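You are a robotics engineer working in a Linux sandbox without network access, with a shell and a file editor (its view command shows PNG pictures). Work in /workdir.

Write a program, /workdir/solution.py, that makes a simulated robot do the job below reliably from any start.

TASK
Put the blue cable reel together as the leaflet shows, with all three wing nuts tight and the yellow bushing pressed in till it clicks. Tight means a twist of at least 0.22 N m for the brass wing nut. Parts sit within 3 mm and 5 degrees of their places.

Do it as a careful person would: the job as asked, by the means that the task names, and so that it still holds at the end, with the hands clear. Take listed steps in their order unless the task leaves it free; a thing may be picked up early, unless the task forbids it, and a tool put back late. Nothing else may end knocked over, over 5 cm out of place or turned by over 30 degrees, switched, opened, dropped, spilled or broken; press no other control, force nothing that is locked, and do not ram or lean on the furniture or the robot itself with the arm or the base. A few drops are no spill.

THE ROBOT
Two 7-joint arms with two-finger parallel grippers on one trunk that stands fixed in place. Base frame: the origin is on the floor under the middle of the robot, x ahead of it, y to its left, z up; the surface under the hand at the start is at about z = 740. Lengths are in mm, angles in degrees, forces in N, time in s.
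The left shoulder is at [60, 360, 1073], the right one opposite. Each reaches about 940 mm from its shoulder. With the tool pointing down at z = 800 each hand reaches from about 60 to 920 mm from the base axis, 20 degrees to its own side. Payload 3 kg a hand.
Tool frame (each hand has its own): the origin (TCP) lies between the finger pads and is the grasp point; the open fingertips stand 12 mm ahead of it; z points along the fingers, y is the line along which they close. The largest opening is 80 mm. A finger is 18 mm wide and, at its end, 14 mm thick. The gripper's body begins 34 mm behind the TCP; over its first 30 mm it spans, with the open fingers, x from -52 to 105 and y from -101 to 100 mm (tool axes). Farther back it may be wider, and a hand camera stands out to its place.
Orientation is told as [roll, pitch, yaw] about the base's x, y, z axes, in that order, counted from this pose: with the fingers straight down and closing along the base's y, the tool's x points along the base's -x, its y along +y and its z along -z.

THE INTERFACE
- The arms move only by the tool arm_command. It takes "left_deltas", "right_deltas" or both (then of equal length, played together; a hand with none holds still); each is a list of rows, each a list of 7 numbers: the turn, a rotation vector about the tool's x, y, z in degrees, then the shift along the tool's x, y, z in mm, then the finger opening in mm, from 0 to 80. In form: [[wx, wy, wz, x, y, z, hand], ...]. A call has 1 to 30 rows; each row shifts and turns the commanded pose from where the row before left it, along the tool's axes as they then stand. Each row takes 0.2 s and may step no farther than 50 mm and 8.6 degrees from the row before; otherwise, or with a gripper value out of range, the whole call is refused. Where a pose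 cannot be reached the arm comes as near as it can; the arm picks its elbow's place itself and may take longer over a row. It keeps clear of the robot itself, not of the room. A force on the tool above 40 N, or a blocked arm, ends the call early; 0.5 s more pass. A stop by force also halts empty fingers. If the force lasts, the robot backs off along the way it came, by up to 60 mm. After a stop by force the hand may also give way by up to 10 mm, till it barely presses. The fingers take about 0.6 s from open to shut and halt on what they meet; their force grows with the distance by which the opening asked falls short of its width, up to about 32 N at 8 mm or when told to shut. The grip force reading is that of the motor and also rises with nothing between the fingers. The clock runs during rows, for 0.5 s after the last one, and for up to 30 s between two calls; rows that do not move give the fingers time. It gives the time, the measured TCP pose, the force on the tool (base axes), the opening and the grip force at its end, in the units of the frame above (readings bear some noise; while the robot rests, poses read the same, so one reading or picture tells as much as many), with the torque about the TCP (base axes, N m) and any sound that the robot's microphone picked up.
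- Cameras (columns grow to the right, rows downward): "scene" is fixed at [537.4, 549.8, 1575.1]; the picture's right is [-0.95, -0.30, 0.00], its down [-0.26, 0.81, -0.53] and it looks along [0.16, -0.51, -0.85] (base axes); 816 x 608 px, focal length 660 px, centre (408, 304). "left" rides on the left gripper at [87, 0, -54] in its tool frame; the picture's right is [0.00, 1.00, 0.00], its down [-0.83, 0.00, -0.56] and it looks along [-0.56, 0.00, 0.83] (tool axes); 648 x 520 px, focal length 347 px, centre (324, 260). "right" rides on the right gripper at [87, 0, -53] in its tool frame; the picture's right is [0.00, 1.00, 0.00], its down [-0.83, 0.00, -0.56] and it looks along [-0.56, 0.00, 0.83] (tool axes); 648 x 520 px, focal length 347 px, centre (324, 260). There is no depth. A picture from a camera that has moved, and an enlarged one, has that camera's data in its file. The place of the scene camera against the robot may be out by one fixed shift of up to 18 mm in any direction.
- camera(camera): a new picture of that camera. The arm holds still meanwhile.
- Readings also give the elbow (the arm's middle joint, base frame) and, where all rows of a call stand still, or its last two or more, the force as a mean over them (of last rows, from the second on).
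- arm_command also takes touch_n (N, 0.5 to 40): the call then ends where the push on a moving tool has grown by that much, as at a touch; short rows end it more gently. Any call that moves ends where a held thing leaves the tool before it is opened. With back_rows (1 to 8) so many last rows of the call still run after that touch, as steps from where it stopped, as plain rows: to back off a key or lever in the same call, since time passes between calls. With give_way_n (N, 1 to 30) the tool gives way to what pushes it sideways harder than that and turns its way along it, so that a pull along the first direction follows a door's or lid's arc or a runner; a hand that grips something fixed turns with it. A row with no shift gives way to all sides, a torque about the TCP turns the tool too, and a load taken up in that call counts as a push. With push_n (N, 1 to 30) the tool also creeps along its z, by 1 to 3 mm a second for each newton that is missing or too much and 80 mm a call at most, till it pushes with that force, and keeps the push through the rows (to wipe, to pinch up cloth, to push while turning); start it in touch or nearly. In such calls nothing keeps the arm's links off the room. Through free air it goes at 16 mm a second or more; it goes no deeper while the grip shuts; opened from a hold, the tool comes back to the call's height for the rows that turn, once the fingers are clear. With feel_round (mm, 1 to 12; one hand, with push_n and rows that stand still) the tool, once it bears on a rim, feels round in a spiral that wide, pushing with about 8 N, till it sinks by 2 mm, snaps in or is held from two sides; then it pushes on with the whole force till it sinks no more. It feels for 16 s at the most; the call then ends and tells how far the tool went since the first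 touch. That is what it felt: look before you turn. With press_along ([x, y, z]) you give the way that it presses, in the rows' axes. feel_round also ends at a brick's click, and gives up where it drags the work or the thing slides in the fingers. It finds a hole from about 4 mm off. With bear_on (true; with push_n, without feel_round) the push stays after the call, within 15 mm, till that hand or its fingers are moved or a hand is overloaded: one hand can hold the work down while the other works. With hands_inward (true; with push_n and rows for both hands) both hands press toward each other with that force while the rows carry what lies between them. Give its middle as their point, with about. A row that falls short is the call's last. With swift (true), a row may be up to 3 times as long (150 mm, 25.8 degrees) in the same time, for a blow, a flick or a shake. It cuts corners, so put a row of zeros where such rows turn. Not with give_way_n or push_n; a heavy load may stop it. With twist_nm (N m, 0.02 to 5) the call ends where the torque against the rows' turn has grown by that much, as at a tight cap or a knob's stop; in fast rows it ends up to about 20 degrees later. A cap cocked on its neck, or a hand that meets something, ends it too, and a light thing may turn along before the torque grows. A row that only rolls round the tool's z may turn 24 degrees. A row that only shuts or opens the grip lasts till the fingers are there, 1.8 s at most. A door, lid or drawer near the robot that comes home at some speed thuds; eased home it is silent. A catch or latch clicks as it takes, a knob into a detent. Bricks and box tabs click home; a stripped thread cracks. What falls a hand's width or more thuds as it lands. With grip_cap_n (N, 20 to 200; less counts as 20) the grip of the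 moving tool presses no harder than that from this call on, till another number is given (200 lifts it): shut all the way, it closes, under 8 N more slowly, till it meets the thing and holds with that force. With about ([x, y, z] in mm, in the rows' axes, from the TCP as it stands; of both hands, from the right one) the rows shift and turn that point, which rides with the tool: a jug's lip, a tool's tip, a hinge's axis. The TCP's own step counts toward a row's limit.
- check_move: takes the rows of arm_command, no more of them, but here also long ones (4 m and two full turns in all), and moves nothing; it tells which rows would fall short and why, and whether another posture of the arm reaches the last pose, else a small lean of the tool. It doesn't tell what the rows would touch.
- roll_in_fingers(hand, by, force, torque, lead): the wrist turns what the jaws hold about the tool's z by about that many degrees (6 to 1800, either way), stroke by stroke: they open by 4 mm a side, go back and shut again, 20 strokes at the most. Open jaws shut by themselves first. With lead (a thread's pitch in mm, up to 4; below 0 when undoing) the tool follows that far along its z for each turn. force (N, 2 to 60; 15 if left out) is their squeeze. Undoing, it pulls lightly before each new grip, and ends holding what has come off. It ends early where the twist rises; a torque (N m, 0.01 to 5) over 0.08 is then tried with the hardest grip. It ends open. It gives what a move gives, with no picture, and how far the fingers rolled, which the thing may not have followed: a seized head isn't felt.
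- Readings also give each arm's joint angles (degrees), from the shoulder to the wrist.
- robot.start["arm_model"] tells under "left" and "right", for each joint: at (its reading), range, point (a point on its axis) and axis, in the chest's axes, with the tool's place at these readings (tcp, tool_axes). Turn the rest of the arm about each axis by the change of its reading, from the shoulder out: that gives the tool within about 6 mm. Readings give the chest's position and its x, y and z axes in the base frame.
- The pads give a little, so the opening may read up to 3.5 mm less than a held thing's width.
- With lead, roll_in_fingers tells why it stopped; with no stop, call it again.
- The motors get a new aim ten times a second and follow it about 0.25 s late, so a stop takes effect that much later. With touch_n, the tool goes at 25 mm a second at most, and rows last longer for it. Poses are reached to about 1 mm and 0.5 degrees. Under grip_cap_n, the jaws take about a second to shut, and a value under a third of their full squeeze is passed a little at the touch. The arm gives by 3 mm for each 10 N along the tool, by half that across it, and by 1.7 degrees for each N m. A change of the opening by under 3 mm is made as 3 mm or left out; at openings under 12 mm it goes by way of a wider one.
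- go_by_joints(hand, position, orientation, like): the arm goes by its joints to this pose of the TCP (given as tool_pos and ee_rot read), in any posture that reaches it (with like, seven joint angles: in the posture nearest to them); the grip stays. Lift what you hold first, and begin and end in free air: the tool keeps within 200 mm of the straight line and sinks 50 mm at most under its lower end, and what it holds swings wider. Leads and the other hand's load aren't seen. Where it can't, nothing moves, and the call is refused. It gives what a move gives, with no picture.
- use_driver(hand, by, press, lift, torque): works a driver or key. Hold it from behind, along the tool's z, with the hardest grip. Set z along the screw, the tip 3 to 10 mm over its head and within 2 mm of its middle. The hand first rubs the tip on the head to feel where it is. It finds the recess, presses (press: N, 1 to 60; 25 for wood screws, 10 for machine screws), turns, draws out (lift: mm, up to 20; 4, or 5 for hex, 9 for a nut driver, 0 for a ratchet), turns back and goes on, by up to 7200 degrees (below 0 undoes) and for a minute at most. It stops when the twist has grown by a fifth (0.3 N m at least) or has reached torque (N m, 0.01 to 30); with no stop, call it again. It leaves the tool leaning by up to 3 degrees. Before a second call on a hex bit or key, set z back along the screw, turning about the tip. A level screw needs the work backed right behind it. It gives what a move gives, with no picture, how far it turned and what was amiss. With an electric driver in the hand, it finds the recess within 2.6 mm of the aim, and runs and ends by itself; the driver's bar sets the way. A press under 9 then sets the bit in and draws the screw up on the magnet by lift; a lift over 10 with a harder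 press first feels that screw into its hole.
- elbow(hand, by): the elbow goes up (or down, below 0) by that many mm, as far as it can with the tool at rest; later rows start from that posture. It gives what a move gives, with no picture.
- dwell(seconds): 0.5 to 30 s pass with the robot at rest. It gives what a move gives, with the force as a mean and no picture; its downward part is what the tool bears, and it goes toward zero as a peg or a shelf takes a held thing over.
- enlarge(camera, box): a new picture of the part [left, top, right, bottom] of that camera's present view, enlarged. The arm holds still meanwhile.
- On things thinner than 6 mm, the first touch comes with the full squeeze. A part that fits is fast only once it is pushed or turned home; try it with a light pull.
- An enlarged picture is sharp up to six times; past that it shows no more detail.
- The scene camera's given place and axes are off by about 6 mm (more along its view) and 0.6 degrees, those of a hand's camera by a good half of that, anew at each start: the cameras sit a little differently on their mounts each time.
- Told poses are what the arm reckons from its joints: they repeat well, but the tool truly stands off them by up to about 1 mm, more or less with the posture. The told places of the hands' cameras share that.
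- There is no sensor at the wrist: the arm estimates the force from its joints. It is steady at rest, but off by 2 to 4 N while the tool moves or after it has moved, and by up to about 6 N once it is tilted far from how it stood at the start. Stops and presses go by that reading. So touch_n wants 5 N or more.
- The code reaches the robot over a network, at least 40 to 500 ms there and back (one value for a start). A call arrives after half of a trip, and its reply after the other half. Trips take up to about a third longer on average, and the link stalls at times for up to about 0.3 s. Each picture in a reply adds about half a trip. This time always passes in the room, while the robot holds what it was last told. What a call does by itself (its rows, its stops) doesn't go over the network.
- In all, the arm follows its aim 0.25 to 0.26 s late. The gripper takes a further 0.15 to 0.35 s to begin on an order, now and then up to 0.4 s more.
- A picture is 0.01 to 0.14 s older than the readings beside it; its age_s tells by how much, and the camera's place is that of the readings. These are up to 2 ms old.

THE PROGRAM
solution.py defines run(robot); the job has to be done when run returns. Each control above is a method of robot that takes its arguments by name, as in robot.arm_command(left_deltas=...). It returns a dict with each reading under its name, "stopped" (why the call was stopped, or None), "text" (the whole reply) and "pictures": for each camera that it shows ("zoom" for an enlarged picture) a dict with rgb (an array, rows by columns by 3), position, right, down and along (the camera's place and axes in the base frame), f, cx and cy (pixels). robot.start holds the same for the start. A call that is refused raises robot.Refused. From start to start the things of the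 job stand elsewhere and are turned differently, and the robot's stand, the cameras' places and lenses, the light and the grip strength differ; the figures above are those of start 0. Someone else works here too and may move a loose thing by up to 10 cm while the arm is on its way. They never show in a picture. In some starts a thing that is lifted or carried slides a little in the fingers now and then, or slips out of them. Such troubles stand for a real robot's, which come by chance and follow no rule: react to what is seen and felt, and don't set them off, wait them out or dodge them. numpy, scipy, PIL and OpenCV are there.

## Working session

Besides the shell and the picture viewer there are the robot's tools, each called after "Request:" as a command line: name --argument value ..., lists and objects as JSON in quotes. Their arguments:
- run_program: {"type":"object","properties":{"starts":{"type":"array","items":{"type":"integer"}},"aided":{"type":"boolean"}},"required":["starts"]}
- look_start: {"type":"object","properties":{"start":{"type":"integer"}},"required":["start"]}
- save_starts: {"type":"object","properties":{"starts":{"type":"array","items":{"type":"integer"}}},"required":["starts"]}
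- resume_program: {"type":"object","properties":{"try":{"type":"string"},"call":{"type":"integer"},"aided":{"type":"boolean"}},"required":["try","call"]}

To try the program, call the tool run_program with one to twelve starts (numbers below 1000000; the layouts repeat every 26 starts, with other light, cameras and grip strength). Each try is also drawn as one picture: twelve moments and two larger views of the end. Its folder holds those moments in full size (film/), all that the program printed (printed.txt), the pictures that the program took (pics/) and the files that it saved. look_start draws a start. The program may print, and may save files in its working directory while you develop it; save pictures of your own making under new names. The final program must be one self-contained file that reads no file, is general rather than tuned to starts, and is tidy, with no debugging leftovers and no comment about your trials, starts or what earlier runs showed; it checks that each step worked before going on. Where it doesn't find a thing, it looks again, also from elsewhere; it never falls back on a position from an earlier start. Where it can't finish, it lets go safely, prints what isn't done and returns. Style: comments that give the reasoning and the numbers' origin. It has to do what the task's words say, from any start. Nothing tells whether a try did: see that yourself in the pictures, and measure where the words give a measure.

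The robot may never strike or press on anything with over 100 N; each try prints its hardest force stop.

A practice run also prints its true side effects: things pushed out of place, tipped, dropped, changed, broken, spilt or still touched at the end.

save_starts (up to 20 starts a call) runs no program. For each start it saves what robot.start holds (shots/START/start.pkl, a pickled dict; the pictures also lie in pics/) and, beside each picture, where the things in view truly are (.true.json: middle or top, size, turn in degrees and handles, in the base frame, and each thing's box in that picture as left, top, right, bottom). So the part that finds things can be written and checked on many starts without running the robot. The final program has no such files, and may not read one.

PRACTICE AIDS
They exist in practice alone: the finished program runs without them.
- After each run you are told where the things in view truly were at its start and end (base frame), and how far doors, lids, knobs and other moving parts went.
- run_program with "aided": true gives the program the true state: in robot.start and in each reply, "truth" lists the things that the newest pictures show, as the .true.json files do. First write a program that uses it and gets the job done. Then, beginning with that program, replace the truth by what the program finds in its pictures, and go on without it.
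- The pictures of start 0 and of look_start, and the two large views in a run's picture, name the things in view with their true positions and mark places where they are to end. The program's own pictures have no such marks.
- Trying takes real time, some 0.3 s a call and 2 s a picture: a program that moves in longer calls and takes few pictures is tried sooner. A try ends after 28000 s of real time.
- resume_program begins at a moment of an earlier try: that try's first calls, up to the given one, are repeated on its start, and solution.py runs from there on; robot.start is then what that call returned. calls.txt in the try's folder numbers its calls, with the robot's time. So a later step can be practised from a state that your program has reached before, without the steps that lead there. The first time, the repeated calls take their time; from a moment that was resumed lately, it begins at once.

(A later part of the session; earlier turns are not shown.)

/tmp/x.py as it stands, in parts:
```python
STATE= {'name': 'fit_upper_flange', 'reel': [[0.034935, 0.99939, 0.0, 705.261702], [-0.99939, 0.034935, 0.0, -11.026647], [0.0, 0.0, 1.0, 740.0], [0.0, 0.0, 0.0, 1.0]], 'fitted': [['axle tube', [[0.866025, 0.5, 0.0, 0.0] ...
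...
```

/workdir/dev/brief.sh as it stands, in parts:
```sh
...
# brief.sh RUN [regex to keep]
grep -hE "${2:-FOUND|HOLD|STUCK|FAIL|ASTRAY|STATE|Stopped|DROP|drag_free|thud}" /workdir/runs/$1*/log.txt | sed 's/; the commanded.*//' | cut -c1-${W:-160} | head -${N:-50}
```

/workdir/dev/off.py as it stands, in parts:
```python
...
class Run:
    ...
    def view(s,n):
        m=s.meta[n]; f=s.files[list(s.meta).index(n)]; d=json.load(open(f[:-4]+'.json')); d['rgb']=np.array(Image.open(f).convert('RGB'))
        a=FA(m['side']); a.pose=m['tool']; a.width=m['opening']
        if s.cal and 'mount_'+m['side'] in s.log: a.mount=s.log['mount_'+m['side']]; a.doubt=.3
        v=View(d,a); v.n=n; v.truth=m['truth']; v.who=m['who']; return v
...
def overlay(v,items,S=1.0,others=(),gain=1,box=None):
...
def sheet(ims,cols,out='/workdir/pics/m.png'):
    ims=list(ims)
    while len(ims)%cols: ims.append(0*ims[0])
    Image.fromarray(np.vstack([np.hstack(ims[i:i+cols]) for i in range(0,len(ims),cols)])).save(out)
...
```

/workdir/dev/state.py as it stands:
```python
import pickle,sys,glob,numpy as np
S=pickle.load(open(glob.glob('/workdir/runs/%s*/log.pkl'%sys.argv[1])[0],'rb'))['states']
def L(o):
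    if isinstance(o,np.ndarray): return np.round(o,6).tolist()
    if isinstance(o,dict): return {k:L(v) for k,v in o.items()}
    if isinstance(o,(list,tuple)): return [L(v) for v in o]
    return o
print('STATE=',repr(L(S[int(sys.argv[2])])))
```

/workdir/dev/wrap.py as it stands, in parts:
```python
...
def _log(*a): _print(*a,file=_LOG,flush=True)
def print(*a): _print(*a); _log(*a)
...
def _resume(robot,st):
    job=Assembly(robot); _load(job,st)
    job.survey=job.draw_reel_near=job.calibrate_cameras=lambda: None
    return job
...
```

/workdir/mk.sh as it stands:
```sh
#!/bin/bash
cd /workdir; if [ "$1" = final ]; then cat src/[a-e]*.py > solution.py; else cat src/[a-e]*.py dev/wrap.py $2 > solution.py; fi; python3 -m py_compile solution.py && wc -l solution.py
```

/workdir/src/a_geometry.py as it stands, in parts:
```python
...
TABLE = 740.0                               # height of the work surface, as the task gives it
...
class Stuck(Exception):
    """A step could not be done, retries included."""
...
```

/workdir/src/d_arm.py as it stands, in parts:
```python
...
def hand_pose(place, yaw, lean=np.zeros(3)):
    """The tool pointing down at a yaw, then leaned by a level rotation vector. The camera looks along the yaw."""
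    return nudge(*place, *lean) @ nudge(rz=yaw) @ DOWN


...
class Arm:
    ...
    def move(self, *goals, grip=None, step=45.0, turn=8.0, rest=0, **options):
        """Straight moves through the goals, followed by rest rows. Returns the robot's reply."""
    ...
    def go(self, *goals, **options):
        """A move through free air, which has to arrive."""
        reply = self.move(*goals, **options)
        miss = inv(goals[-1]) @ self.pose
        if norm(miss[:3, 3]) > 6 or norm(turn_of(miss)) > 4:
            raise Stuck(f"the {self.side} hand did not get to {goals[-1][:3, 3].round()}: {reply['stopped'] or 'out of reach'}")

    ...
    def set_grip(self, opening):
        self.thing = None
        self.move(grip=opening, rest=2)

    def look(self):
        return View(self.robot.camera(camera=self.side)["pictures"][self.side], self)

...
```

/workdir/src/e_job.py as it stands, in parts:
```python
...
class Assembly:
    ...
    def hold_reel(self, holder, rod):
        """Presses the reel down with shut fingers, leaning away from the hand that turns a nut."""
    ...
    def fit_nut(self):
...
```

View /workdir/runs/034_start4/film.png

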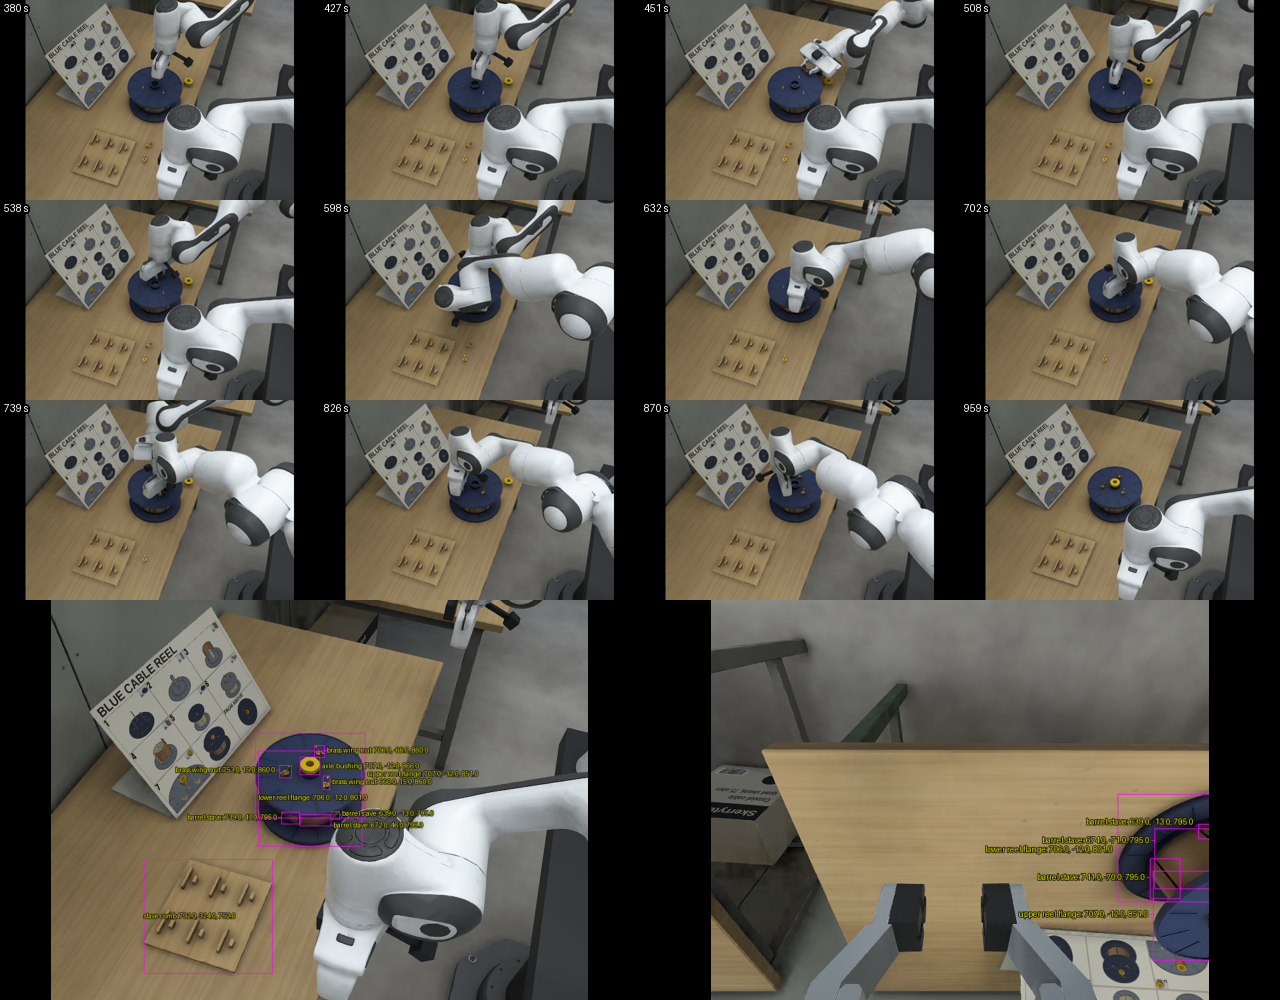

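```bash
cd /workdir && grep -vE "^ *all|check|look_round|wind_back" runs/034_start4/log.txt | cut -c1-190 | sed 's/; the commanded.*//' | sed -n '180,260p'; for r in 026 027 029; do echo == $r; grep -hE "TRUE|torque grew" runs/${r}*/log.txt | cut -c1-170 | sed "s/('lange[^)]*), //" | head -24; done
```

```text
224 l screw_down<fit_nut [751.9  14.4 871.3] y154.6 l0.2 f [ 0.5 -3.3  0.1] m0.01 w 18.0 g 1.2 q7 -168 t828 r820 
226 l screw_down<fit_nut [752.2  14.6 870.6] y154.8 l0.1 f [-0.7 -0.7  1.5] m0.06 w 18.0 g 0.9 q7 -168 t834 r828 
228 l screw_down<fit_nut [752.6  14.7 869.9] y154.7 l0.2 f [-0.1  0.4  0.1] m-0.03 w 18.0 g 1.3 q7 -168 t840 r837 
230 l screw_down<fit_nut [752.1  14.6 869.9] y154.9 l0.1 f [ 0.2 -1.1  0.9] m0.07 w 17.7 g 0.1 q7 -168 t846 r845 
232 l screw_down<fit_nut [752.1  14.5 870.3] y154.8 l0.2 f [1.  1.4 1.3] m0.07 w 18.0 g 0.8 q7 -167 t852 r854 
234 l screw_down<fit_nut [752.6  14.4 869.8] y-55.1 l0.1 f [ 0.1  0.4 -0.1] m0.09 w 18.0 g 0.3 q7 -26 t857 r858 
235 l screw_down<fit_nut [752.6  14.2 869.4] y-85.2 l0.1 f [0.  0.3 0. ] m0.11 w 18.0 g 1.0 q7 -54 t858 r861 
236 l screw_down<fit_nut [752.3  14.7 869.6] y-115.0 l0.4 f [0.8 0.2 0.7] m0.11 w 18.0 g 0.2 q7 -83 t859 r865 
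237 l screw_down<fit_nut [752.5  14.7 869.6] y-145.2 l0.2 f [-0.9 -0.5  2.4] m0.10 w 18.0 g 0.7 q7 -111 t860 r868 
238 l screw_down<fit_nut [752.4  14.7 870.2] y-175.1 l0.3 f [0.7 0.  0.8] m0.04 w 18.0 g 0.6 q7 -139 t861 r871 
239 l screw_down<fit_nut [752.5  14.7 870.3] y155.1 l0.2 f [0.9 0.1 1.6] m-0.02 w 18.0 g 0.8 q7 -167 t862 r874 
241 l screw_down<fit_nut [752.5  14.5 870.1] y-55.3 l0.1 f [-0.2 -0.3 -0.8] m0.12 w 18.0 g 1.3 q7 -26 t866 r878 
242 l screw_down<fit_nut [752.5  14.2 870.6] y-85.3 l0.3 f [-0.4  0.4  1.2] m0.11 w 18.0 g 0.8 q7 -54 t867 r881 
243 l screw_down<fit_nut [752.3  14.1 870.6] y-114.7 l0.2 f [-0.7  0.7  0.7] m0.07 w 18.0 g 0.7 q7 -82 t868 r884 
244 l screw_down<fit_nut [752.3  15.2 870.2] y-145.0 l0.3 f [-0.1  0.7  1.3] m0.00 w 17.7 g 0.3 q7 -110 t869 r887 
245 l screw_down<fit_nut [752.2  14.9 870.2] y-175.0 l0.1 f [-0.3  0.9  0.3] m0.12 w 18.0 g 1.4 q7 -138 t870 r890 
246 l screw_down<fit_nut [752.1  14.8 870.2] y155.0 l0.1 f [1.5 0.1 0.3] m0.08 w 18.0 g 1.7 q7 -167 t871 r892 
248 l screw_down<fit_nut [752.8  14.2 869.9] y-54.5 l0.1 f [-0.6  0.9  1.5] m0.29 w 16.2 g 10.5 q7 -25 t876 r899 
249 l screw_down<fit_nut [752.8  14.2 869.9] y-55.0 l0.1 f [0.6 0.9 1.5] m0.07 w 24.4 g 0.0 q7 -25 t878 r902 
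   TRUE [('lange', [707.0, -13.0, 851.0], -91.0, 0), ('g nut', [659.0, 15.0, 860.0], -87.0, 0), ('g nut', [753.0, 14.0, 860.0], -19.0, 0), ('g nut', [706.0, -67.0, 860.0], -33.0, 0)]
251 l screw_down<fit_nut [752.7  14.7 872.5] y-16.8 l0.3 f [ 0.4  0.8 -0.2] m-0.04 w 24.4 g 0.1 q7 10 t880 r903 
253 r hold_reel<screw_down [ 680.5 -166.3  974.8] y79.8 l38.0 f [0.6 3.7 0.2] m-0.24 w 0.0 g 33.0 q7 -101 t883 r905 
254 r hold_reel<screw_down [ 690.2 -107.8  876.8] y79.9 l38.1 f [0.5 4.4 1.1] m-0.13 w 0.0 g 33.2 q7 -105 t885 r906 
255 r hold_reel<screw_down [ 690.5 -108.1  866.1] y79.9 l38.1 f [-0.4  2.2  2.3] m-0.23 w 0.0 g 33.5 q7 -106 t886 r909 stopped in row 6 (right hand): touch
256 r hold_reel<screw_down [ 690.5 -108.3  865.9] y80.0 l38.2 f [-2.6  1.8  9.2] m-0.26 w 0.0 g 33.2 q7 -106 t888 r915 
257 l screw_down<fit_nut [752.4  14.5 874.1] y-16.9 l0.2 f [ 1.5 -0.2  3. ] m0.12 w 2.9 g 43.0 q7 10 t889 r923 
258 l screw_down<fit_nut [752.6  14.6 874.2] y-106.3 l0.1 f [1.5 0.3 3.8] m0.47 w 2.6 g 42.6 q7 -73 t894 r952 
259 l screw_down<fit_nut [752.3  14.5 873.4] y-107.1 l0.1 f [-0.3 -0.5  1. ] m0.10 w 23.8 g 0.1 q7 -74 t896 r958 
   TRUE [('lange', [707.0, -12.0, 851.0], -91.0, 0), ('g nut', [659.0, 15.0, 860.0], -87.0, 0), ('g nut', [753.0, 15.0, 860.0], -105.0, 0), ('g nut', [706.0, -66.0, 860.0], -33.0, 0)]
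261 l screw_down<fit_nut [752.4  14.5 872.6] y-107.0 l0.1 f [ 0.6 -1.2  1.5] m0.03 w 4.9 g 43.1 q7 -74 t898 r966 
262 l screw_down<fit_nut [752.4  14.4 872.6] y-115.6 l0.2 f [ 0.9 -0.3  1.4] m0.08 w 4.9 g 42.5 q7 -82 t899 r972 stopped in row 3 (left hand): the torque grew by the amount asked
263 l screw_down<fit_nut [752.3  14.4 872.8] y-116.1 l0.3 f [0.8 0.3 1.1] m-0.01 w 23.8 g 0.1 q7 -82 t900 r978 
   TRUE [('lange', [707.0, -12.0, 851.0], -90.0, 0), ('g nut', [659.0, 15.0, 860.0], -87.0, 0), ('g nut', [753.0, 15.0, 860.0], -110.0, 0), ('g nut', [706.0, -66.0, 860.0], -33.0, 0)]
265 l screw_down<fit_nut [752.4  14.6 929.4] y-116.1 l0.2 f [ 0.5  1.2 -0.5] m0.01 w 23.8 g 0.0 q7 -83 t902 r984 
266 r screw_down<fit_nut [ 678.6 -166.   970.4] y79.8 l38.1 f [ 0.   4.2 -2.1] m-0.25 w 0.0 g 33.3 q7 -102 t903 r986 
== STATE 266 fit_nut
267 l park<arm_on [ 480.8  400.7 1000.2] y-0.1 l0.1 f [-0.2  0.2  1.2] m0.06 w 23.8 g 0.0 q7 -5 t907 r988 
268 r look_at_reel<fit_bushing [667.  -12.3 973.2] y-0.1 l0.5 f [-0.2 -0.2  0.9] m-0.13 w 0.0 g 32.8 q7 28 t910 r990 
    fit locate<see_reel upper flange [269] 0.87 [705.9 -11.3 835.4] y30.9 t0.0 ERR [-1.1  0.7 -0.1] y0.9 truetilt 0 
    HOLD right bushing cost 0 w39 lean 0 -> 0 [705.8 -11.3 855. ] y2.0 t0.0
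272 r grip<take [ 598.  -175.8  930.4] y60.0 l0.1 f [2.7 2.7 2.2] m-0.06 w 63.8 g 0.1 q7 -41 t913 r993 
273 r grip<take [ 597.4 -176.5  792.8] y59.9 l0.1 f [0.5 2.9 1.5] m-0.10 w 63.8 g 0.1 q7 -42 t915 r994 
    fit locate<grip bushing [274] 0.92 [ 593.3 -176.1  740. ] y-0.0 t0.0 ERR [-0.7  0.9 -0. ] y0.0 truetilt 0 
275 r grip<take [ 593.3 -176.3  781.5] y59.9 l0.0 f [0.8 2.2 2.9] m-0.04 w 63.8 g 0.0 q7 -41 t916 r995 
276 r grip<take [ 592.9 -176.2  766.8] y59.9 l0.1 f [-2.1  1.7  1.7] m0.03 w 63.8 g 0.0 q7 -41 t918 r996 
277 r grip<take [ 593.  -176.1  766.7] y59.9 l0.0 f [-2.   1.5  1.7] m0.01 w 40.3 g 43.0 q7 -41 t920 r998 
278 r grip<take [ 593.  -176.2  772.1] y59.9 l0.1 f [0.4 1.3 0.6] m-0.21 w 40.3 g 42.9 q7 -41 t921 r999 
279 r carry<bring [705.4 -10.4 904.2] y62.2 l0.1 f [-1.4  1.   0.7] m0.08 w 39.7 g 41.0 q7 -33 t926 r1005 
280 r bring<insert [705.7 -11.5 904.5] y62.3 l0.1 f [-0.9  0.9  1.6] m-0.10 w 39.7 g 41.1 q7 -33 t927 r1006 
    fit see_held<bring bushing [281] 0.26 [705.9 -11.2 878. ] y2.3 t0.2 ERR [-0.2 -0.2 -0. ] y0.0 truetilt 0 inhand [-0.3  0.  26.5] [-0.  -0.1 -0. ]
    fit see_held<bring bushing [281] 0.51 [710.6  -0.8 871.8] y2.2 t3.7 ERR [ 4.3  9.5 -6.2] y0.0 truetilt 0 inhand [-11.6   0.7  32.7] [-0.1  0.4 -0. ]
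    fit see_reel<bring upper flange [281] 0.66 [705.5 -10.8 835.7] y32.0 t0.0 ERR [-1.5  1.2  0.2] y2.0 truetilt 0 
282 r lower<insert [701.5 -19.4 906.8] y62.3 l3.7 f [ 1.4  1.  -0.2] m-0.06 w 39.7 g 41.5 q7 -32 t929 r1009 
283 r lower<insert [701.5 -19.3 903.6] y62.3 l3.7 f [0.2 1.7 2.4] m0.00 w 39.7 g 40.7 q7 -32 t930 r1010 
284 r lower<insert [701.6 -19.  893.6] y61.8 l3.7 f [0.6 0.7 4.5] m-0.02 w 39.7 g 40.5 q7 -32 t932 r1012 stopped in row 4 (right hand): touch
285 r insert<fit_bushing [701.3 -19.4 911.7] y61.8 l3.7 f [ 1.9  2.2 -0.6] m-0.08 w 39.7 g 40.6 q7 -32 t933 r1014 
286 r bring<insert [701.5 -20.1 911.5] y62.3 l3.7 f [ 1.7  2.4 -0.6] m-0.17 w 39.7 g 40.7 q7 -32 t934 r1015 
    fit see_held<bring bushing [287] 0.52 [705.5 -11.6 878.1] y2.3 t0.2 ERR [ 4.5  9.5 -6.9] y0.0 truetilt 3 inhand [-11.6   0.6  32.7] [ 0.  -0.1  0. ]
    fit see_held<bring bushing [287] 1.00 [699.6 -20.6 885.2] y2.2 t3.8 ERR [-1.   1.   0.2] y0.0 truetilt 3 inhand [-0.4  1.6 26.3] [-0.2  1.7 -0. ]
    fit see_reel<bring upper flange [287] 0.79 [705.6 -10.6 835.3] y32.0 t0.0 ERR [-1.4  1.4 -0.2] y2.0 truetilt 0 
288 r lower<insert [706.5 -12.4 911. ] y62.3 l0.0 f [0.7 1.4 0.7] m-0.16 w 39.7 g 40.4 q7 -33 t936 r1017 
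289 r lower<insert [706.9 -12.3 896.7] y62.3 l0.5 f [2.4 3.4 3.6] m-0.10 w 39.7 g 40.8 q7 -33 t938 r1019 
290 r lower<insert [706.8 -12.  882.9] y62.3 l0.4 f [0.5 1.9 3.1] m0.05 w 39.7 g 40.8 q7 -33 t939 r1022 stopped in row 6 (right hand): touch
291 r fit_bushing<g [706.8 -12.  882.8] y62.3 l0.4 f [0.7 2.2 2.7] m0.06 w 51.6 g 0.0 q7 -33 t941 r1025 
292 r fit_bushing<g [705.6 -10.9 900. ] y62.3 l0.0 f [2.  2.  0.4] m-0.20 w 51.6 g 0.1 q7 -33 t942 r1025 
293 r fit_bushing<g [705.6 -10.7 900. ] y62.3 l0.0 f [1.2 2.4 0.8] m-0.18 w 21.8 g 0.1 q7 -33 t944 r1026 
294 r fit_bushing<g [705.7 -10.9 890.6] y62.3 l0.0 f [0.3 2.2 3.8] m0.10 w 21.8 g 0.1 q7 -33 t946 r1029 stopped in row 7 (right hand): touch
295 r press<fit_bushing [705.8 -10.9 890.6] y62.3 l0.0 f [-0.3  1.8  6.6] m0.10 w 21.8 g 0.2 q7 -33 t947 r1033 
296 r press<fit_bushing [706.  -10.9 890.5] y62.3 l0.1 f [-2.3  0.7 11.6] m0.10 w 21.8 g 0.7 q7 -33 t948 r1037 
297 r press<fit_bushing [706.1 -10.9 890.4] y62.2 l0.1 f [-3.8 -0.1 15. ] m0.09 w 21.8 g 0.4 q7 -33 t949 r1041 
298 r press<fit_bushing [706.1 -10.8 890.4] y62.2 l0.1 f [-5.8 -1.3 20.2] m0.08 w 21.8 g 0.5 q7 -33 t950 r1045 
299 r press<fit_bushing [706.2 -10.8 890.3] y62.2 l0.1 f [-7.1 -2.1 23.6] m0.07 w 21.8 g 0.5 q7 -33 t951 r1049 
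300 r press<fit_bushing [706.3 -10.3 890.4] y62.2 l0.2 f [-8.8 -2.9 28.4] m0.06 w 21.8 g 0.3 q7 -33 t952 r1053 
301 r press<fit_bushing [706.3 -10.9 889.2] y62.2 l0.2 f [-8.3 -3.2 30.3] m0.04 w 22.3 g 1.5 q7 -33 t953 r1057 heard: snap
302 r fit_bushing<g [705.7 -10.  929. ] y62.3 l0.0 f [0.3 2.6 0.4] m-0.07 w 21.8 g 0.0 q7 -33 t954 r1059 
== STATE 302 fit_bushing
The reel is together.
303 l park<run [ 479.7  400.  1000.2] y-0.1 l0.1 f [0.4 1.3 1.3] m0.08 w 23.8 g 0.0 q7 -5 t955 r1060 
304 r park<run [ 479.4 -400.  1000. ] y-0.1 l0.1 f [0.5 3.4 1.7] m-0.14 w 21.8 g 0.0 q7 0 t958 r1061 
== 026
== 027
   TRUE [('g nut', [645.0, 218.0, 749.0], -120.0, 0), ('g nut', [638.0, 282.0, 749.0], -72.0, 0), ('g nut', [706.0, -65.0, 860
60 r screw_down<fit_nut [705.8 -64.9 871.5] y96.5 l0.3 f [2.9 1.8 1.3] m0.20 w 4.9 g 42.7 q7 -53 t505 r557 stopped in row 7 (right hand): the torque grew by the amount as
   TRUE [('g nut', [645.0, 218.0, 749.0], -120.0, 0), ('g nut', [638.0, 282.0, 749.0], -72.0, 0), ('g nut', [706.0, -65.0, 860
   TRUE [('g nut', [658.0, 15.0, 860.0], 13.0, 0), ('g nut', [638.0, 282.0, 749.0], -72.0, 0), ('g nut', [706.0, -66.0, 860.0]
   TRUE [('g nut', [658.0, 15.0, 860.0], -18.0, 0), ('g nut', [638.0, 282.0, 749.0], -72.0, 0), ('g nut', [706.0, -66.0, 860.0
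129 l screw_down<fit_nut [657.7  14.3 869.3] y-75.6 l0.1 f [0.2 0.2 0.7] m0.11 w 12.8 g 43.5 q7 -43 t650 r889 stopped in row 12 (left hand): the torque grew by the amount
   TRUE [('g nut', [658.0, 14.0, 860.0], -51.0, 0), ('g nut', [638.0, 282.0, 749.0], -72.0, 0), ('g nut', [706.0, -66.0, 860.0
   TRUE [('g nut', [661.0, 36.0, 860.0], -65.0, 0), ('g nut', [752.0, 14.0, 860.0], -50.0, 0), ('g nut', [687.0, -54.0, 860.0]
194 l screw_down<fit_nut [751.3  15.  871.6] y-71.2 l0.3 f [ 0.7 -0.9  2.3] m0.22 w 4.9 g 43.1 q7 -40 t783 r1170 stopped in row 5 (left hand): the torque grew by the amou
   TRUE [('g nut', [662.0, 36.0, 860.0], -65.0, 0), ('g nut', [752.0, 14.0, 860.0], -109.0, 0), ('g nut', [688.0, -54.0, 860.0
== 029
   TRUE [('shing', [707.0, -11.0, 866.0], -62.0, 0)]
```

```bash
cd /workdir && cat dev/show.py dev/off.py | head -60; python3 - <<'E'
import pickle
S=pickle.load(open('runs/034_start4/log.pkl','rb'))
print([t for t in S['views'][-1]['truth'] if 'nut' in t['name']][:1])
E
```

```text
exec(open('/workdir/dev/off.py').read())
# show.py run cols view...   overlays the logged fits
R=Run(int(sys.argv[1].split(':')[0]),start=(sys.argv[1]+':').split(':')[1]); ims=[]
for a in sys.argv[3:]:
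    n=int(a); v=R.view(n); fs=[f for f in R.fits if f['views']==[n]]; best={}
    for f in fs:
        if f['part'] not in best or f['share']>best[f['part']]['share']: best[f['part']]=f
    im=None
    for f in best.values():
        im=overlay(v,[(PARTS[f['part']],f['T'])],others=[(PARTS[p],q) for p,q in f['others']]) if im is None else np.where((lambda o:((o==[0,255,0]).all(2)|(o==[255,0,0]).all(2))[...,None])(o:=overlay(v,[(PARTS[f['part']],f['T'])],others=[(PARTS[p],q) for p,q in f['others']])),o,im)
    ims.append(overlay(v,[]) if im is None else im)
sheet(ims,int(sys.argv[2]))
import sys,json,glob,pickle,time,os
from PIL import Image
exec(''.join(open(f).read() for f in sorted(glob.glob('/workdir/src/[a-e]*.py'))))
if os.path.exists('/workdir/pics/m.png'): os.remove('/workdir/pics/m.png')
np.set_printoptions(precision=2,suppress=True,linewidth=200)
PARTS={p.name:p for p in(LowerFlange,UpperFlange,Tube,Stave,Nut,Bushing,Rod,Comb)}
NAMES={LowerFlange:'lower reel flange',UpperFlange:'upper reel flange',Tube:'axle tube',Stave:'barrel stave',Nut:'brass wing nut',Bushing:'axle bushing'}
class FA:
    def __init__(s,side): s.mount=np.eye(4); s.side=side; s.doubt=4
class Run:
    def __init__(s,n,cal=True,start=''):
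        s.dir=glob.glob('/workdir/runs/%03d_start%s'%(n,start or '*'))[0]; s.log=pickle.load(open(glob.glob(s.dir+'/**/log.pkl',recursive=True)[0],'rb')); s.meta={m['n']:m for m in s.log['views']}; s.cal=cal; s.files=sorted((f for f in glob.glob(s.dir+'/pics/*.png') if not os.path.basename(f).startswith('000') and 'scene' not in f),key=lambda f:int(os.path.basename(f).split('_')[0])); s.fits=s.log['fits']
    def view(s,n):
        m=s.meta[n]; f=s.files[list(s.meta).index(n)]; d=json.load(open(f[:-4]+'.json')); d['rgb']=np.array(Image.open(f).convert('RGB'))
        a=FA(m['side']); a.pose=m['tool']; a.width=m['opening']
        if s.cal and 'mount_'+m['side'] in s.log: a.mount=s.log['mount_'+m['side']]; a.doubt=.3
        v=View(d,a); v.n=n; v.truth=m['truth']; v.who=m['who']; return v
def truepose(part,t):
    T=upright(t['centre'],t['foot_top_z'][0],t['yaw']+(90 if part is Stave else 0))
    return T@nudge(x=3.9) if part is Stave else T
def overlay(v,items,S=1.0,others=(),gain=1,box=None):
    im=cv2.resize(np.clip(v.rgb[...,:3]*gain,0,255).astype(np.uint8),None,fx=S,fy=S,interpolation=cv2.INTER_CUBIC)
    for j,(part,pose) in enumerate(items):
        E=v.visible_edges(part,pose,others)
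        if not len(E): continue
        T=inv(v.pose)@pose; at=v.project(T,E)[0]; m,n,s=v.match(T,E,2); ok=(norm(m-at,axis=1)<1.2)&(s>2*FAINT)
        for q,o in zip((at+.5)*S-.5,ok): cv2.circle(im,(int(q[0]*16),int(q[1]*16)),16,(0,255,0) if o else (255,0,0),-1,cv2.LINE_AA,4)
    if box: im=im[int(box[1]*S):int(box[3]*S),int(box[0]*S):int(box[2]*S)].copy()
    cv2.putText(im,str(v.n),(4,14),0,0.5,(255,0,255),1)
    return im
def sheet(ims,cols,out='/workdir/pics/m.png'):
    ims=list(ims)
    while len(ims)%cols: ims.append(0*ims[0])
    Image.fromarray(np.vstack([np.hstack(ims[i:i+cols]) for i in range(0,len(ims),cols)])).save(out)
def desc(T): return 'xyz %s yaw %.1f tilt %.1f'%(T[:3,3],heading(T[:3,0]),tilt(T))
[{'name': 'brass wing nut', 'centre': [659.0, 15.0, 860.0], 'size': [34.0, 15.0, 19.0], 'yaw': -87.0, 'tilt': 0, 'foot_top_z': [851.0, 869.0]}]
```

```bash
cd /workdir && (python3 dev/state.py 026 221; cat <<'E'
def _sd(self,arm,holder,rod,first):
    def over(turned, lift=0.0):
        return hand_pose((*rod[:2], TABLE + max(133.5 - 0.5 * stroke, 130) + lift), first - turned)
    def wind_back(turned, to, lift=0.0):
        arm.move(over(turned, lift), over(turned, 18), over(to, 18), over(to, 6), over(to, lift), turn=22)
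    def rd():
        out=[]
        for k in range(3):
            r=arm.robot.dwell(seconds=.5); out.append((r['right_ft_torque'][2],r['right_grasp_force'],r['right_grip_width']))
        return np.round(out,2).T.tolist()
    stroke, turned = 0, 180
    arm.set_grip(22); arm.go(over(turned), grip=18)
    while stroke < 10:
        stroke += 1; wind_back(turned - 20, 0); turned=210; arm.move(over(turned), turn=22)
    wind_back(190,0)
    arm.move(over(120),turn=22)
    self.hold_reel(holder,rod)
    for seq in ((150,180,195,210),(45,60,75,90,120,150,180,210),(60,90)):
        for turned in seq:
            arm.move(over(turned),turn=8)
            a=rd()
            v=arm.look(); w=[t['yaw'] for t in v.truth if 'nut' in t['name'] and t['centre'][2]>800 or 'upper' in t['name']]
            b=''
            if turned%60==0:
                arm.set_grip(30); b=rd()[0]; arm.set_grip(18)
            _log('MEAS',turned,w,a,b)
        wind_back(turned-20,0)
    raise Stuck('done')
Assembly.screw_down=_sd
def experiment(robot):
    job=_resume(robot,STATE)
    job.fit_nut()
E
) > /tmp/x.py; ./mk.sh dev /tmp/x.py
```

```text
1867 solution.py
```

Request:
resume_program --try "026_start4" --call 221 --aided true

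```text
start 4: the program ran to its end; ended at 395 s after 12 calls; force stops 0; side effects: none; picture: runs/035_start4/film.png
truly, at the start (base frame, mm): lower reel flange middle [724.0, 18.0, 801.0], turned -106.0 degrees; barrel stave middle [723.0, 373.0, 795.0], turned -88.0 degrees; barrel stave middle [786.0, 376.0, 795.0], turned -88.0 degrees; barrel stave middle [849.0, 378.0, 795.0], turned -88.0 degrees; barrel stave middle [728.0, 269.0, 795.0], turned -88.0 degrees; barrel stave middle [791.0, 272.0, 795.0], turned -88.0 degrees; barrel stave middle [854.0, 274.0, 795.0], turned -88.0 degrees; axle tube middle [596.0, 207.0, 785.0], turned -86.0 degrees; upper reel flange middle [783.0, -286.0, 755.0], turned -89.0 degrees; axle bushing middle [594.0, -177.0, 751.0], turned -65.0 degrees; brass wing nut middle [645.0, 218.0, 749.0], turned -120.0 degrees; brass wing nut middle [638.0, 282.0, 749.0], turned -72.0 degrees; brass wing nut middle [622.0, -308.0, 749.0], turned -111.0 degrees
truly, at the end (base frame, mm): lower reel flange middle [706.0, -12.0, 801.0], turned 152.0 degrees; barrel stave middle [670.0, 45.0, 795.0], turned 34.0 degrees; barrel stave middle [737.0, 48.0, 795.0], turned -26.0 degrees; barrel stave middle [743.0, -68.0, 795.0], turned -146.0 degrees; barrel stave middle [676.0, -72.0, 795.0], turned 154.0 degrees; barrel stave middle [639.0, -15.0, 795.0], turned 94.0 degrees; axle tube middle [706.0, -12.0, 802.0], turned 156.0 degrees; upper reel flange middle [707.0, -11.0, 851.0], turned -88.0 degrees; axle bushing middle [594.0, -177.0, 751.0], turned -65.0 degrees; brass wing nut middle [645.0, 218.0, 749.0], turned -120.0 degrees; brass wing nut middle [638.0, 282.0, 749.0], turned -72.0 degrees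; brass wing nut middle [656.0, -214.0, 749.0], turned -149.0 degrees; leaflet middle [1042.0, -77.0, 873.0], turned -97.0 degrees; stave comb middle [792.0, 324.0, 752.0], turned -87.0 degrees
DROP 12 carry<bring [ 655.7 -212.4  846.3]
astray 12 fit_nut wing nut
ne 1656, in fit_nut
    self.start_nut(arm, seat)
    ~~~~~~~~~~~~~~^^^^^^^^^^^
  File "solution.py", line 1579, in start_nut
    view = self.bring(arm, nudge(z=26) @ seat)
  File "solution.py", line 1477, in bring
    arm.carry(self.reel @ wait, self.obstacles(arm.thing))
    ~~~~~~~~~^^^^^^^^^^^^^^^^^^^^^^^^^^^^^^^^^^^^^^^^^^^^^
  File "solution.py", line 930, in carry
    self.go(*[best[k] for k in (0, 0, 1, 2, 2, 3, 4, 4, 5)], step=20, turn=7)
    ~~~~~~~^^^^^^^^^^^^^^^^^^^^^^^^^^^^^^^^^^^^^^^^^^^^^^^^^^^^^^^^^^^^^^^^^^
  File "solution.py", line 876, in go
    reply = self.move(*goals, **options)
  File "solution.py", line 871, in move
    raise Astray(lost)
<run_path>.Astray: wing nut
```

```bash
cd /workdir && sed -i 's/^    job.fit_nut()$/    job.assemble()/' /tmp/x.py && ./mk.sh dev /tmp/x.py && python3 - <<'E'
exec(open('/workdir/dev/off.py').read())
R=Run(34); ims=[]
for n in (281,287):
    v=R.view(n); fs=[f for f in R.fits if f['views']==[n] and f['part']=='bushing']
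    for f in fs: ims.append(overlay(v,[(Bushing,f['T'])],S=3,box=(240,160,410,360)))
sheet(ims,4)
E
```

```text
1867 solution.py
```

View /workdir/pics/m.png

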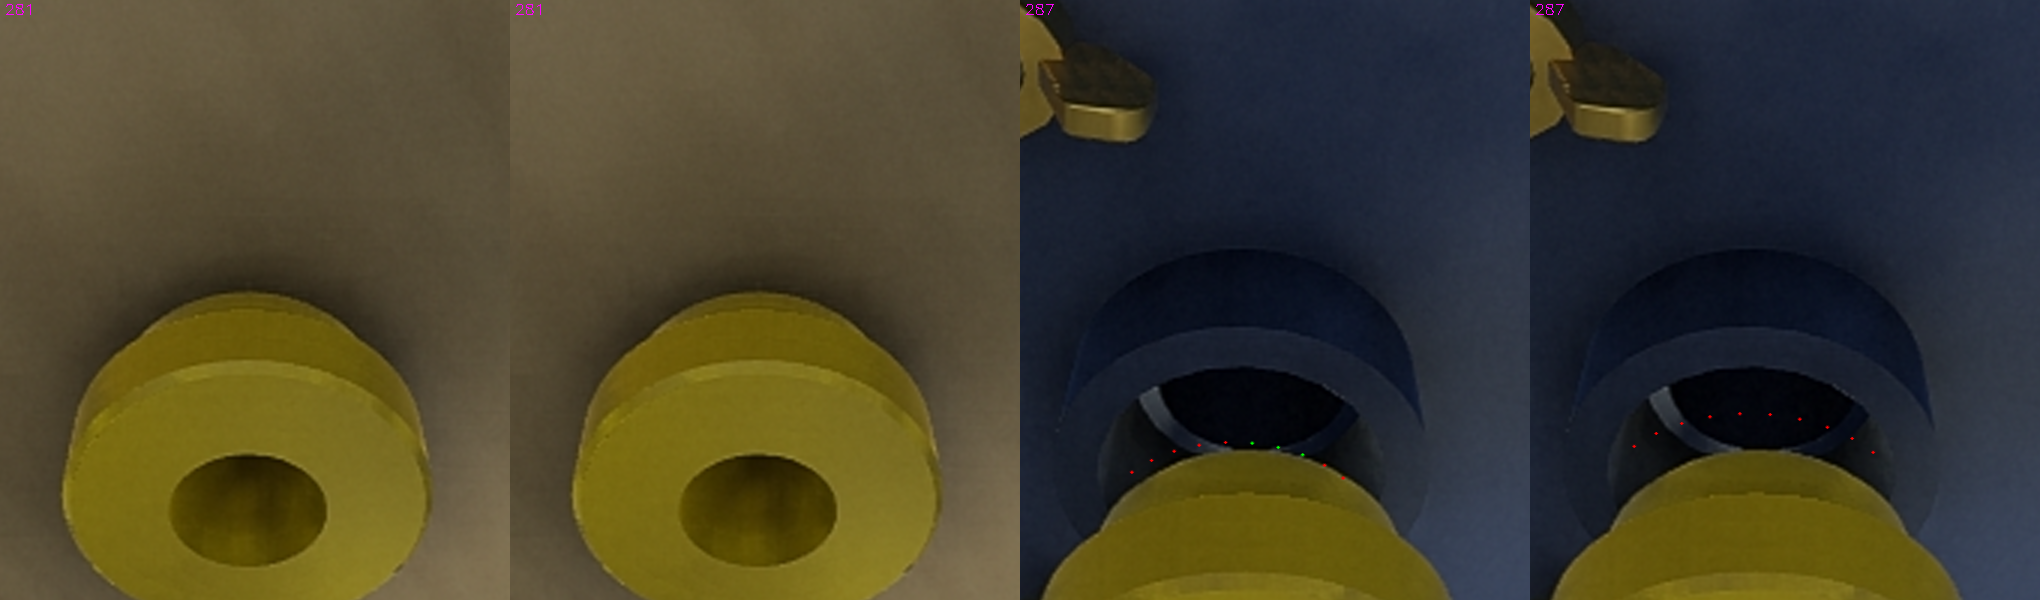

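Request:
resume_program --try "026_start4" --call 221 --aided true

```text
start 4: the program ran to its end; ended at 605 s after 146 calls; force stops 0; side effects: rl up is still touched; rl nut2 is still touched; picture: runs/036_start4/film.png
truly, at the start (base frame, mm): lower reel flange middle [724.0, 18.0, 801.0], turned -106.0 degrees; barrel stave middle [723.0, 373.0, 795.0], turned -88.0 degrees; barrel stave middle [786.0, 376.0, 795.0], turned -88.0 degrees; barrel stave middle [849.0, 378.0, 795.0], turned -88.0 degrees; barrel stave middle [728.0, 269.0, 795.0], turned -88.0 degrees; barrel stave middle [791.0, 272.0, 795.0], turned -88.0 degrees; barrel stave middle [854.0, 274.0, 795.0], turned -88.0 degrees; axle tube middle [596.0, 207.0, 785.0], turned -86.0 degrees; upper reel flange middle [783.0, -286.0, 755.0], turned -89.0 degrees; axle bushing middle [594.0, -177.0, 751.0], turned -65.0 degrees; brass wing nut middle [645.0, 218.0, 749.0], turned -120.0 degrees; brass wing nut middle [638.0, 282.0, 749.0], turned -72.0 degrees; brass wing nut middle [622.0, -308.0, 749.0], turned -111.0 degrees
truly, at the end (base frame, mm): lower reel flange middle [707.0, -13.0, 801.0], turned 151.0 degrees; barrel stave middle [672.0, 44.0, 795.0], turned 32.0 degrees; barrel stave middle [739.0, 46.0, 795.0], turned -28.0 degrees; axle tube middle [706.0, -13.0, 802.0], turned 155.0 degrees; upper reel flange middle [707.0, -13.0, 851.0], turned -90.0 degrees; brass wing nut middle [645.0, 218.0, 749.0], turned -120.0 degrees; brass wing nut middle [638.0, 282.0, 749.0], turned -72.0 degrees; brass wing nut middle [707.0, -67.0, 860.0], turned -83.0 degrees; stave comb middle [792.0, 324.0, 752.0], turned -87.0 degrees; leaflet middle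 [1042.0, -77.0, 873.0], turned -97.0 degrees
DROP 130 wind_back<fit_nut [708.  -67.3 882.9]
Traceback (most recent call last):
  File "solution.py", line 1832, in run
    try: globals().get('experiment',_run)(_Robot(robot))
         ~~~~~~~~~~~~~~~~~~~~~~~~~~~~~~~~^^^^^^^^^^^^^^^
  File "solution.py", line 1867, in experiment
    job.assemble()
    ~~~~~~~~~~~~^^
  File "solution.py", line 1711, in assemble
    self.remaining()[0][1]()
    ~~~~~~~~~~~~~~~~~~~~~~^^
  File "solution.py", line 1814, in g
    try: r=f(s,*a)
           ~^^^^^^
  File "solution.py", line 1657, in fit_nut
    wings = self.screw_down(arm, self.arms[arm is self.left], nut.pose[:3, 3], first)
  File "solution.py", line 1863, in _sd
    raise Stuck('done')
<run_path>.Stuck: done
```

```bash
cd /workdir; grep -E "MEAS|DROP|ASTRAY|thud|left the|stopped in" runs/036_start4/log.txt | cut -c1-210; sed -n '/MEAS 180/,$p' runs/036_start4/log.txt | tail -22 | cut -c1-200; ls runs/034_start4/pics/*.png | head -5; ls runs/034_start4/pics/*.png | wc -l
```

```text
18 r lower<start_nut [708.2 -66.5 872.5] y-166.3 l0.1 f [1.7 4.2 2.8] m0.12 w 13.6 g 43.4 q7 -143 t407 r28 stopped in row 4 (right hand): touch; the commanded pose now lies on the row's line, as far along as th
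47 l hold_reel<fit_nut [705.6  85.8 866.1] y-90.1 l38.0 f [ 0.3 -0.8  2.5] m0.18 w 0.0 g 29.9 q7 -114 t486 r184 stopped in row 7 (left hand): touch; the commanded pose now lies on the row's line, as far along a
MEAS 150 [-90.0, 73.0] [[0.06, 0.07, 0.07], [0.5, 1.1, 0.7], [18.0, 18.0, 18.0]] 
MEAS 180 [-90.0, 43.0] [[0.09, 0.08, 0.08], [1.3, 1.4, 1.7], [18.0, 18.0, 18.0]] [0.06, 0.05, 0.06]
MEAS 195 [-90.0, 28.0] [[0.0, 0.0, 0.01], [1.1, 0.6, 1.7], [18.3, 18.3, 18.3]] 
MEAS 210 [-90.0, 1.0] [[0.07, 0.07, 0.05], [0.0, 0.0, 0.0], [18.3, 18.3, 18.3]] 
MEAS 45 [-90.0, -5.0] [[-0.09, -0.09, -0.08], [0.1, 0.1, 0.1], [19.1, 19.1, 19.1]] 
MEAS 60 [-89.0, -27.0] [[-0.12, -0.1, -0.11], [0.1, 0.1, 0.1], [18.3, 18.3, 18.3]] [-0.11, -0.1, -0.1]
MEAS 75 [-89.0, -35.0] [[-0.14, -0.25, -0.25], [5.4, 0.1, 0.0], [16.2, 19.1, 19.1]] 
MEAS 90 [-89.0, -48.0] [[-0.03, -0.03, -0.03], [6.4, 6.6, 6.2], [17.1, 17.1, 17.1]] 
MEAS 120 [-89.0, -85.0] [[-0.07, -0.08, -0.1], [0.0, 0.1, 0.0], [17.7, 17.7, 17.7]] [-0.1, -0.1, -0.1]
MEAS 150 [-90.0, -115.0] [[-0.12, -0.12, -0.12], [0.1, 0.0, 0.0], [17.7, 17.7, 17.7]] 
MEAS 180 [-90.0, -133.0] [[0.52, 0.52, 0.52], [17.7, 17.3, 16.9], [19.4, 19.1, 19.1]] [0.11, 0.1, 0.12]
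MEAS 210 [-90.0, -162.0] [[0.57, 0.57, 0.59], [21.2, 20.1, 19.7], [19.4, 19.4, 19.4]] 
130 r wind_back<fit_nut [708.  -67.3 882.9] y-5.6 l0.1 f [2.3 1.5 0.4] m-0.06 w 6.7 g 0.0 q7 40 t582 r766 stopped in row 2 (right hand): the held thing left the tool
MEAS 60 [-90.0, -83.0] [[-0.09, -0.09, -0.08], [0.0, 0.0, 0.1], [17.7, 17.7, 17.7]] [-0.08, -0.07, -0.08]
MEAS 90 [-90.0, -83.0] [[-0.08, -0.11, -0.11], [0.1, 0.0, 0.1], [17.7, 17.7, 17.7]] 
141 r fit_nut<g [706.9 -65.4 869.1] y94.9 l0.1 f [ 4.1 -0.1  1.9] m-0.09 w 17.7 g 0.0 q7 -52 t599 r881 
MEAS 90 [-90.0, -83.0] [[-0.08, -0.11, -0.11], [0.1, 0.0, 0.1], [17.7, 17.7, 17.7]] 
146 r wind_back<fit_nut [706.7 -66.4 881.2] y-174.8 l0.4 f [-6.2 -2.7 24.8] m0.19 w 17.7 g 0.0 q7 -137 t605 r928 
Traceback (most recent call last):
  File "solution.py", line 1832, in run
    try: globals().get('experiment',_run)(_Robot(robot))
         ~~~~~~~~~~~~~~~~~~~~~~~~~~~~~~~~^^^^^^^^^^^^^^^
  File "solution.py", line 1867, in experiment
    job.assemble()
    ~~~~~~~~~~~~^^
  File "solution.py", line 1711, in assemble
    self.remaining()[0][1]()
    ~~~~~~~~~~~~~~~~~~~~~~^^
  File "solution.py", line 1814, in g
    try: r=f(s,*a)
           ~^^^^^^
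  File "solution.py", line 1657, in fit_nut
    wings = self.screw_down(arm, self.arms[arm is self.left], nut.pose[:3, 3], first)
  File "solution.py", line 1863, in _sd
    raise Stuck('done')
<run_path>.Stuck: done

runs/034_start4/pics/259_right.png
runs/034_start4/pics/264_right.png
runs/034_start4/pics/276_right.png
runs/034_start4/pics/278_right.png
runs/034_start4/pics/280_right.png
33
```

```bash
cd /workdir && grep -E "^(5[2-9]|6[0-3]|11[5-9]|12[0-9]|13[0-4]) |TRUE" runs/027_start4/log.txt | sed "s/('lange[^)]*), //; s/; the commanded.*//" | cut -c1-190; sed -n '/def screw_down/,/def fit_nut/p' runs/027_start4/solution.py | tail -42
```

```text
   TRUE [('g nut', [645.0, 218.0, 749.0], -120.0, 0), ('g nut', [638.0, 282.0, 749.0], -72.0, 0), ('g nut', [706.0, -65.0, 860.0], -47.0, 0)]
53 r screw_down<fit_nut [706.1 -65.5 870.5] y131.0 l0.1 f [1.3 2.2 1.9] m-0.07 w 23.8 g 0.0 q7 -85 t493 r523 
55 l hold_reel<screw_down [704.8 145.6 974.3] y-89.9 l37.9 f [ 1.3 -0.6  0.4] m0.20 w 0.0 g 30.1 q7 -109 t496 r525 
56 l hold_reel<screw_down [705.2  86.1 876.7] y-89.8 l37.9 f [ 1.1 -0.2  0.9] m0.14 w 0.0 g 29.9 q7 -113 t498 r526 
57 l hold_reel<screw_down [705.4  86.1 866.3] y-89.8 l38.0 f [ 2.  -0.3  1.8] m0.03 w 0.0 g 29.5 q7 -114 t500 r529 stopped in row 6 (left hand): touch
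58 l hold_reel<screw_down [705.5  86.1 866.2] y-89.9 l38.1 f [-0.6  0.3  9.6] m0.02 w 0.0 g 29.4 q7 -114 t501 r535 
59 r screw_down<fit_nut [706.  -64.9 871.6] y131.2 l0.3 f [2.2 3.5 4.4] m-0.05 w 4.9 g 42.9 q7 -85 t503 r542 
60 r screw_down<fit_nut [705.8 -64.9 871.5] y96.5 l0.3 f [2.9 1.8 1.3] m0.20 w 4.9 g 42.7 q7 -53 t505 r557 stopped in row 7 (right hand): the torque grew by the amount asked
61 r screw_down<fit_nut [706.1 -64.9 871.3] y61.4 l0.1 f [ 0.9 -1.8  4.5] m0.29 w 5.2 g 42.6 q7 -21 t507 r568 
62 r screw_down<fit_nut [705.9 -65.  871.5] y61.6 l0.2 f [1.1 0.  0.6] m0.02 w 24.1 g 0.0 q7 -21 t509 r578 
   TRUE [('g nut', [645.0, 218.0, 749.0], -120.0, 0), ('g nut', [638.0, 282.0, 749.0], -72.0, 0), ('g nut', [706.0, -65.0, 860.0], -112.0, 0)]
115 l screw_down<fit_nut [657.4  14.4 870.3] y155.4 l0.2 f [0.3 1.1 0.4] m0.01 w 24.4 g 0.1 q7 -162 t625 r734 
   TRUE [('g nut', [658.0, 15.0, 860.0], 13.0, 0), ('g nut', [638.0, 282.0, 749.0], -72.0, 0), ('g nut', [706.0, -66.0, 860.0], -111.0, 0)]
117 l screw_down<fit_nut [657.4  14.3 870.1] y-168.8 l0.1 f [-0.4  0.9  1.1] m0.00 w 24.4 g 0.0 q7 -129 t627 r736 
119 r hold_reel<screw_down [ 759.6 -157.4  973.9] y109.9 l38.1 f [-1.2  3.4  2.4] m-0.19 w 0.0 g 32.8 q7 -102 t631 r738 
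120 r hold_reel<screw_down [ 739.3 -101.6  877. ] y109.8 l38.1 f [-0.2  3.3  2.2] m-0.04 w 0.0 g 32.8 q7 -103 t632 r739 
121 r hold_reel<screw_down [ 739.6 -102.   865.8] y109.8 l38.0 f [0.3 6.  4.2] m0.00 w 0.0 g 33.2 q7 -103 t634 r744 stopped in row 6 (right hand): touch
122 r hold_reel<screw_down [ 739.6 -102.   865.7] y109.9 l38.1 f [-1.9  5.5 10.1] m0.02 w 0.0 g 32.9 q7 -103 t636 r756 
123 l screw_down<fit_nut [657.3  14.5 870.5] y-169.0 l0.1 f [-1.2  1.2  1.1] m0.03 w 13.6 g 42.9 q7 -130 t637 r768 
124 l screw_down<fit_nut [657.9  15.  871.9] y155.5 l0.2 f [0.7 4.3 3.6] m0.23 w 4.9 g 43.4 q7 -162 t639 r792 
125 l screw_down<fit_nut [657.7  15.  872.1] y155.7 l0.2 f [0.9 0.4 1. ] m0.05 w 23.8 g 0.0 q7 -162 t641 r811 
   TRUE [('g nut', [658.0, 15.0, 860.0], -18.0, 0), ('g nut', [638.0, 282.0, 749.0], -72.0, 0), ('g nut', [706.0, -66.0, 860.0], -111.0, 0)]
127 l wind_back<screw_down [657.6  13.8 869.1] y-14.5 l0.3 f [-0.3  0.1  2.1] m0.01 w 23.8 g 0.0 q7 11 t645 r843 
128 l screw_down<fit_nut [657.4  14.  869.3] y-14.5 l0.3 f [ 0.5 -0.5  0.8] m0.08 w 13.6 g 43.1 q7 11 t646 r856 
129 l screw_down<fit_nut [657.7  14.3 869.3] y-75.6 l0.1 f [0.2 0.2 0.7] m0.11 w 12.8 g 43.5 q7 -43 t650 r889 stopped in row 12 (left hand): the torque grew by the amount asked
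130 l screw_down<fit_nut [657.5  14.3 869.7] y-75.6 l0.1 f [-0.7  0.7  0.8] m0.07 w 23.8 g 0.0 q7 -43 t651 r903 
   TRUE [('g nut', [658.0, 14.0, 860.0], -51.0, 0), ('g nut', [638.0, 282.0, 749.0], -72.0, 0), ('g nut', [706.0, -66.0, 860.0], -111.0, 0)]
132 l screw_down<fit_nut [657.2  13.9 930.5] y-75.6 l0.1 f [0.2 0.1 0.3] m-0.06 w 23.8 g 0.1 q7 -43 t652 r916 
133 r screw_down<fit_nut [ 759.6 -158.8  971.2] y109.8 l38.0 f [0.  4.4 0.2] m0.07 w 0.0 g 33.6 q7 -102 t654 r920 
134 r park<arm_on [ 479.8 -400.4  998.1] y0.3 l0.2 f [1.5 1.9 0.8] m0.01 w 0.0 g 33.4 q7 -12 t658 r922 
   TRUE [('g nut', [661.0, 36.0, 860.0], -65.0, 0), ('g nut', [752.0, 14.0, 860.0], -50.0, 0), ('g nut', [687.0, -54.0, 860.0], -126.0, 0)]
   TRUE [('g nut', [662.0, 36.0, 860.0], -65.0, 0), ('g nut', [752.0, 14.0, 860.0], -109.0, 0), ('g nut', [688.0, -54.0, 860.0], -126.0, 0)]
            if (arm.pose - over(to))[2, 3] > 3.5:
                raise Stuck("the fingers land on a wing nut")

        # While the nut runs free, the fingers stand astride its hub and push the wings, which lag 36
        # degrees behind. At the seat the wings start to press the jaws apart.
        stroke, turned = 0, 180
        arm.set_grip(22)
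        arm.go(over(turned), grip=18)
        while arm.squeeze < 3:
            stroke += 1
            if stroke > 18:
                raise Stuck("a wing nut does not come down on its thread")
            wind_back(turned - 20, 0)
            for turned in (210,) if stroke < 9 else (90, 150, 210):
                arm.move(over(turned), turn=22)
                if arm.squeeze >= 3:
                    break

        # The rest is done with the jaws shut and the reel held. The twist reading scatters by 0.1 N m
        # and more, so it is taken to 0.4 N m; by then the nut must also have gone 70 degrees further.
        turned, to_go = turned - 36, 70
        arm.set_grip(24)
        arm.go(over(turned))
        outside = self.hold_reel(holder, rod)
        for _ in range(5):
            arm.set_grip(0)
            stopped = arm.move(over(210), turn=6, twist_nm=0.4)["stopped"]
            reached = wrap(first - yaw_and_lean(arm.pose)[0] - 105) + 105
            if stopped and reached < turned + to_go:
                reached = min(turned + to_go, 210)
                arm.move(over(reached), turn=6)
            to_go -= reached - turned
            arm.set_grip(24)
            if stopped and to_go < 1:
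                arm.rise()
                holder.go(nudge(z=15) @ holder.aim, outside)
                return first - reached
            turned = reached - 190
            wind_back(reached, turned)
        raise Stuck("a wing nut does not get tight")

    def fit_nut(self):
```

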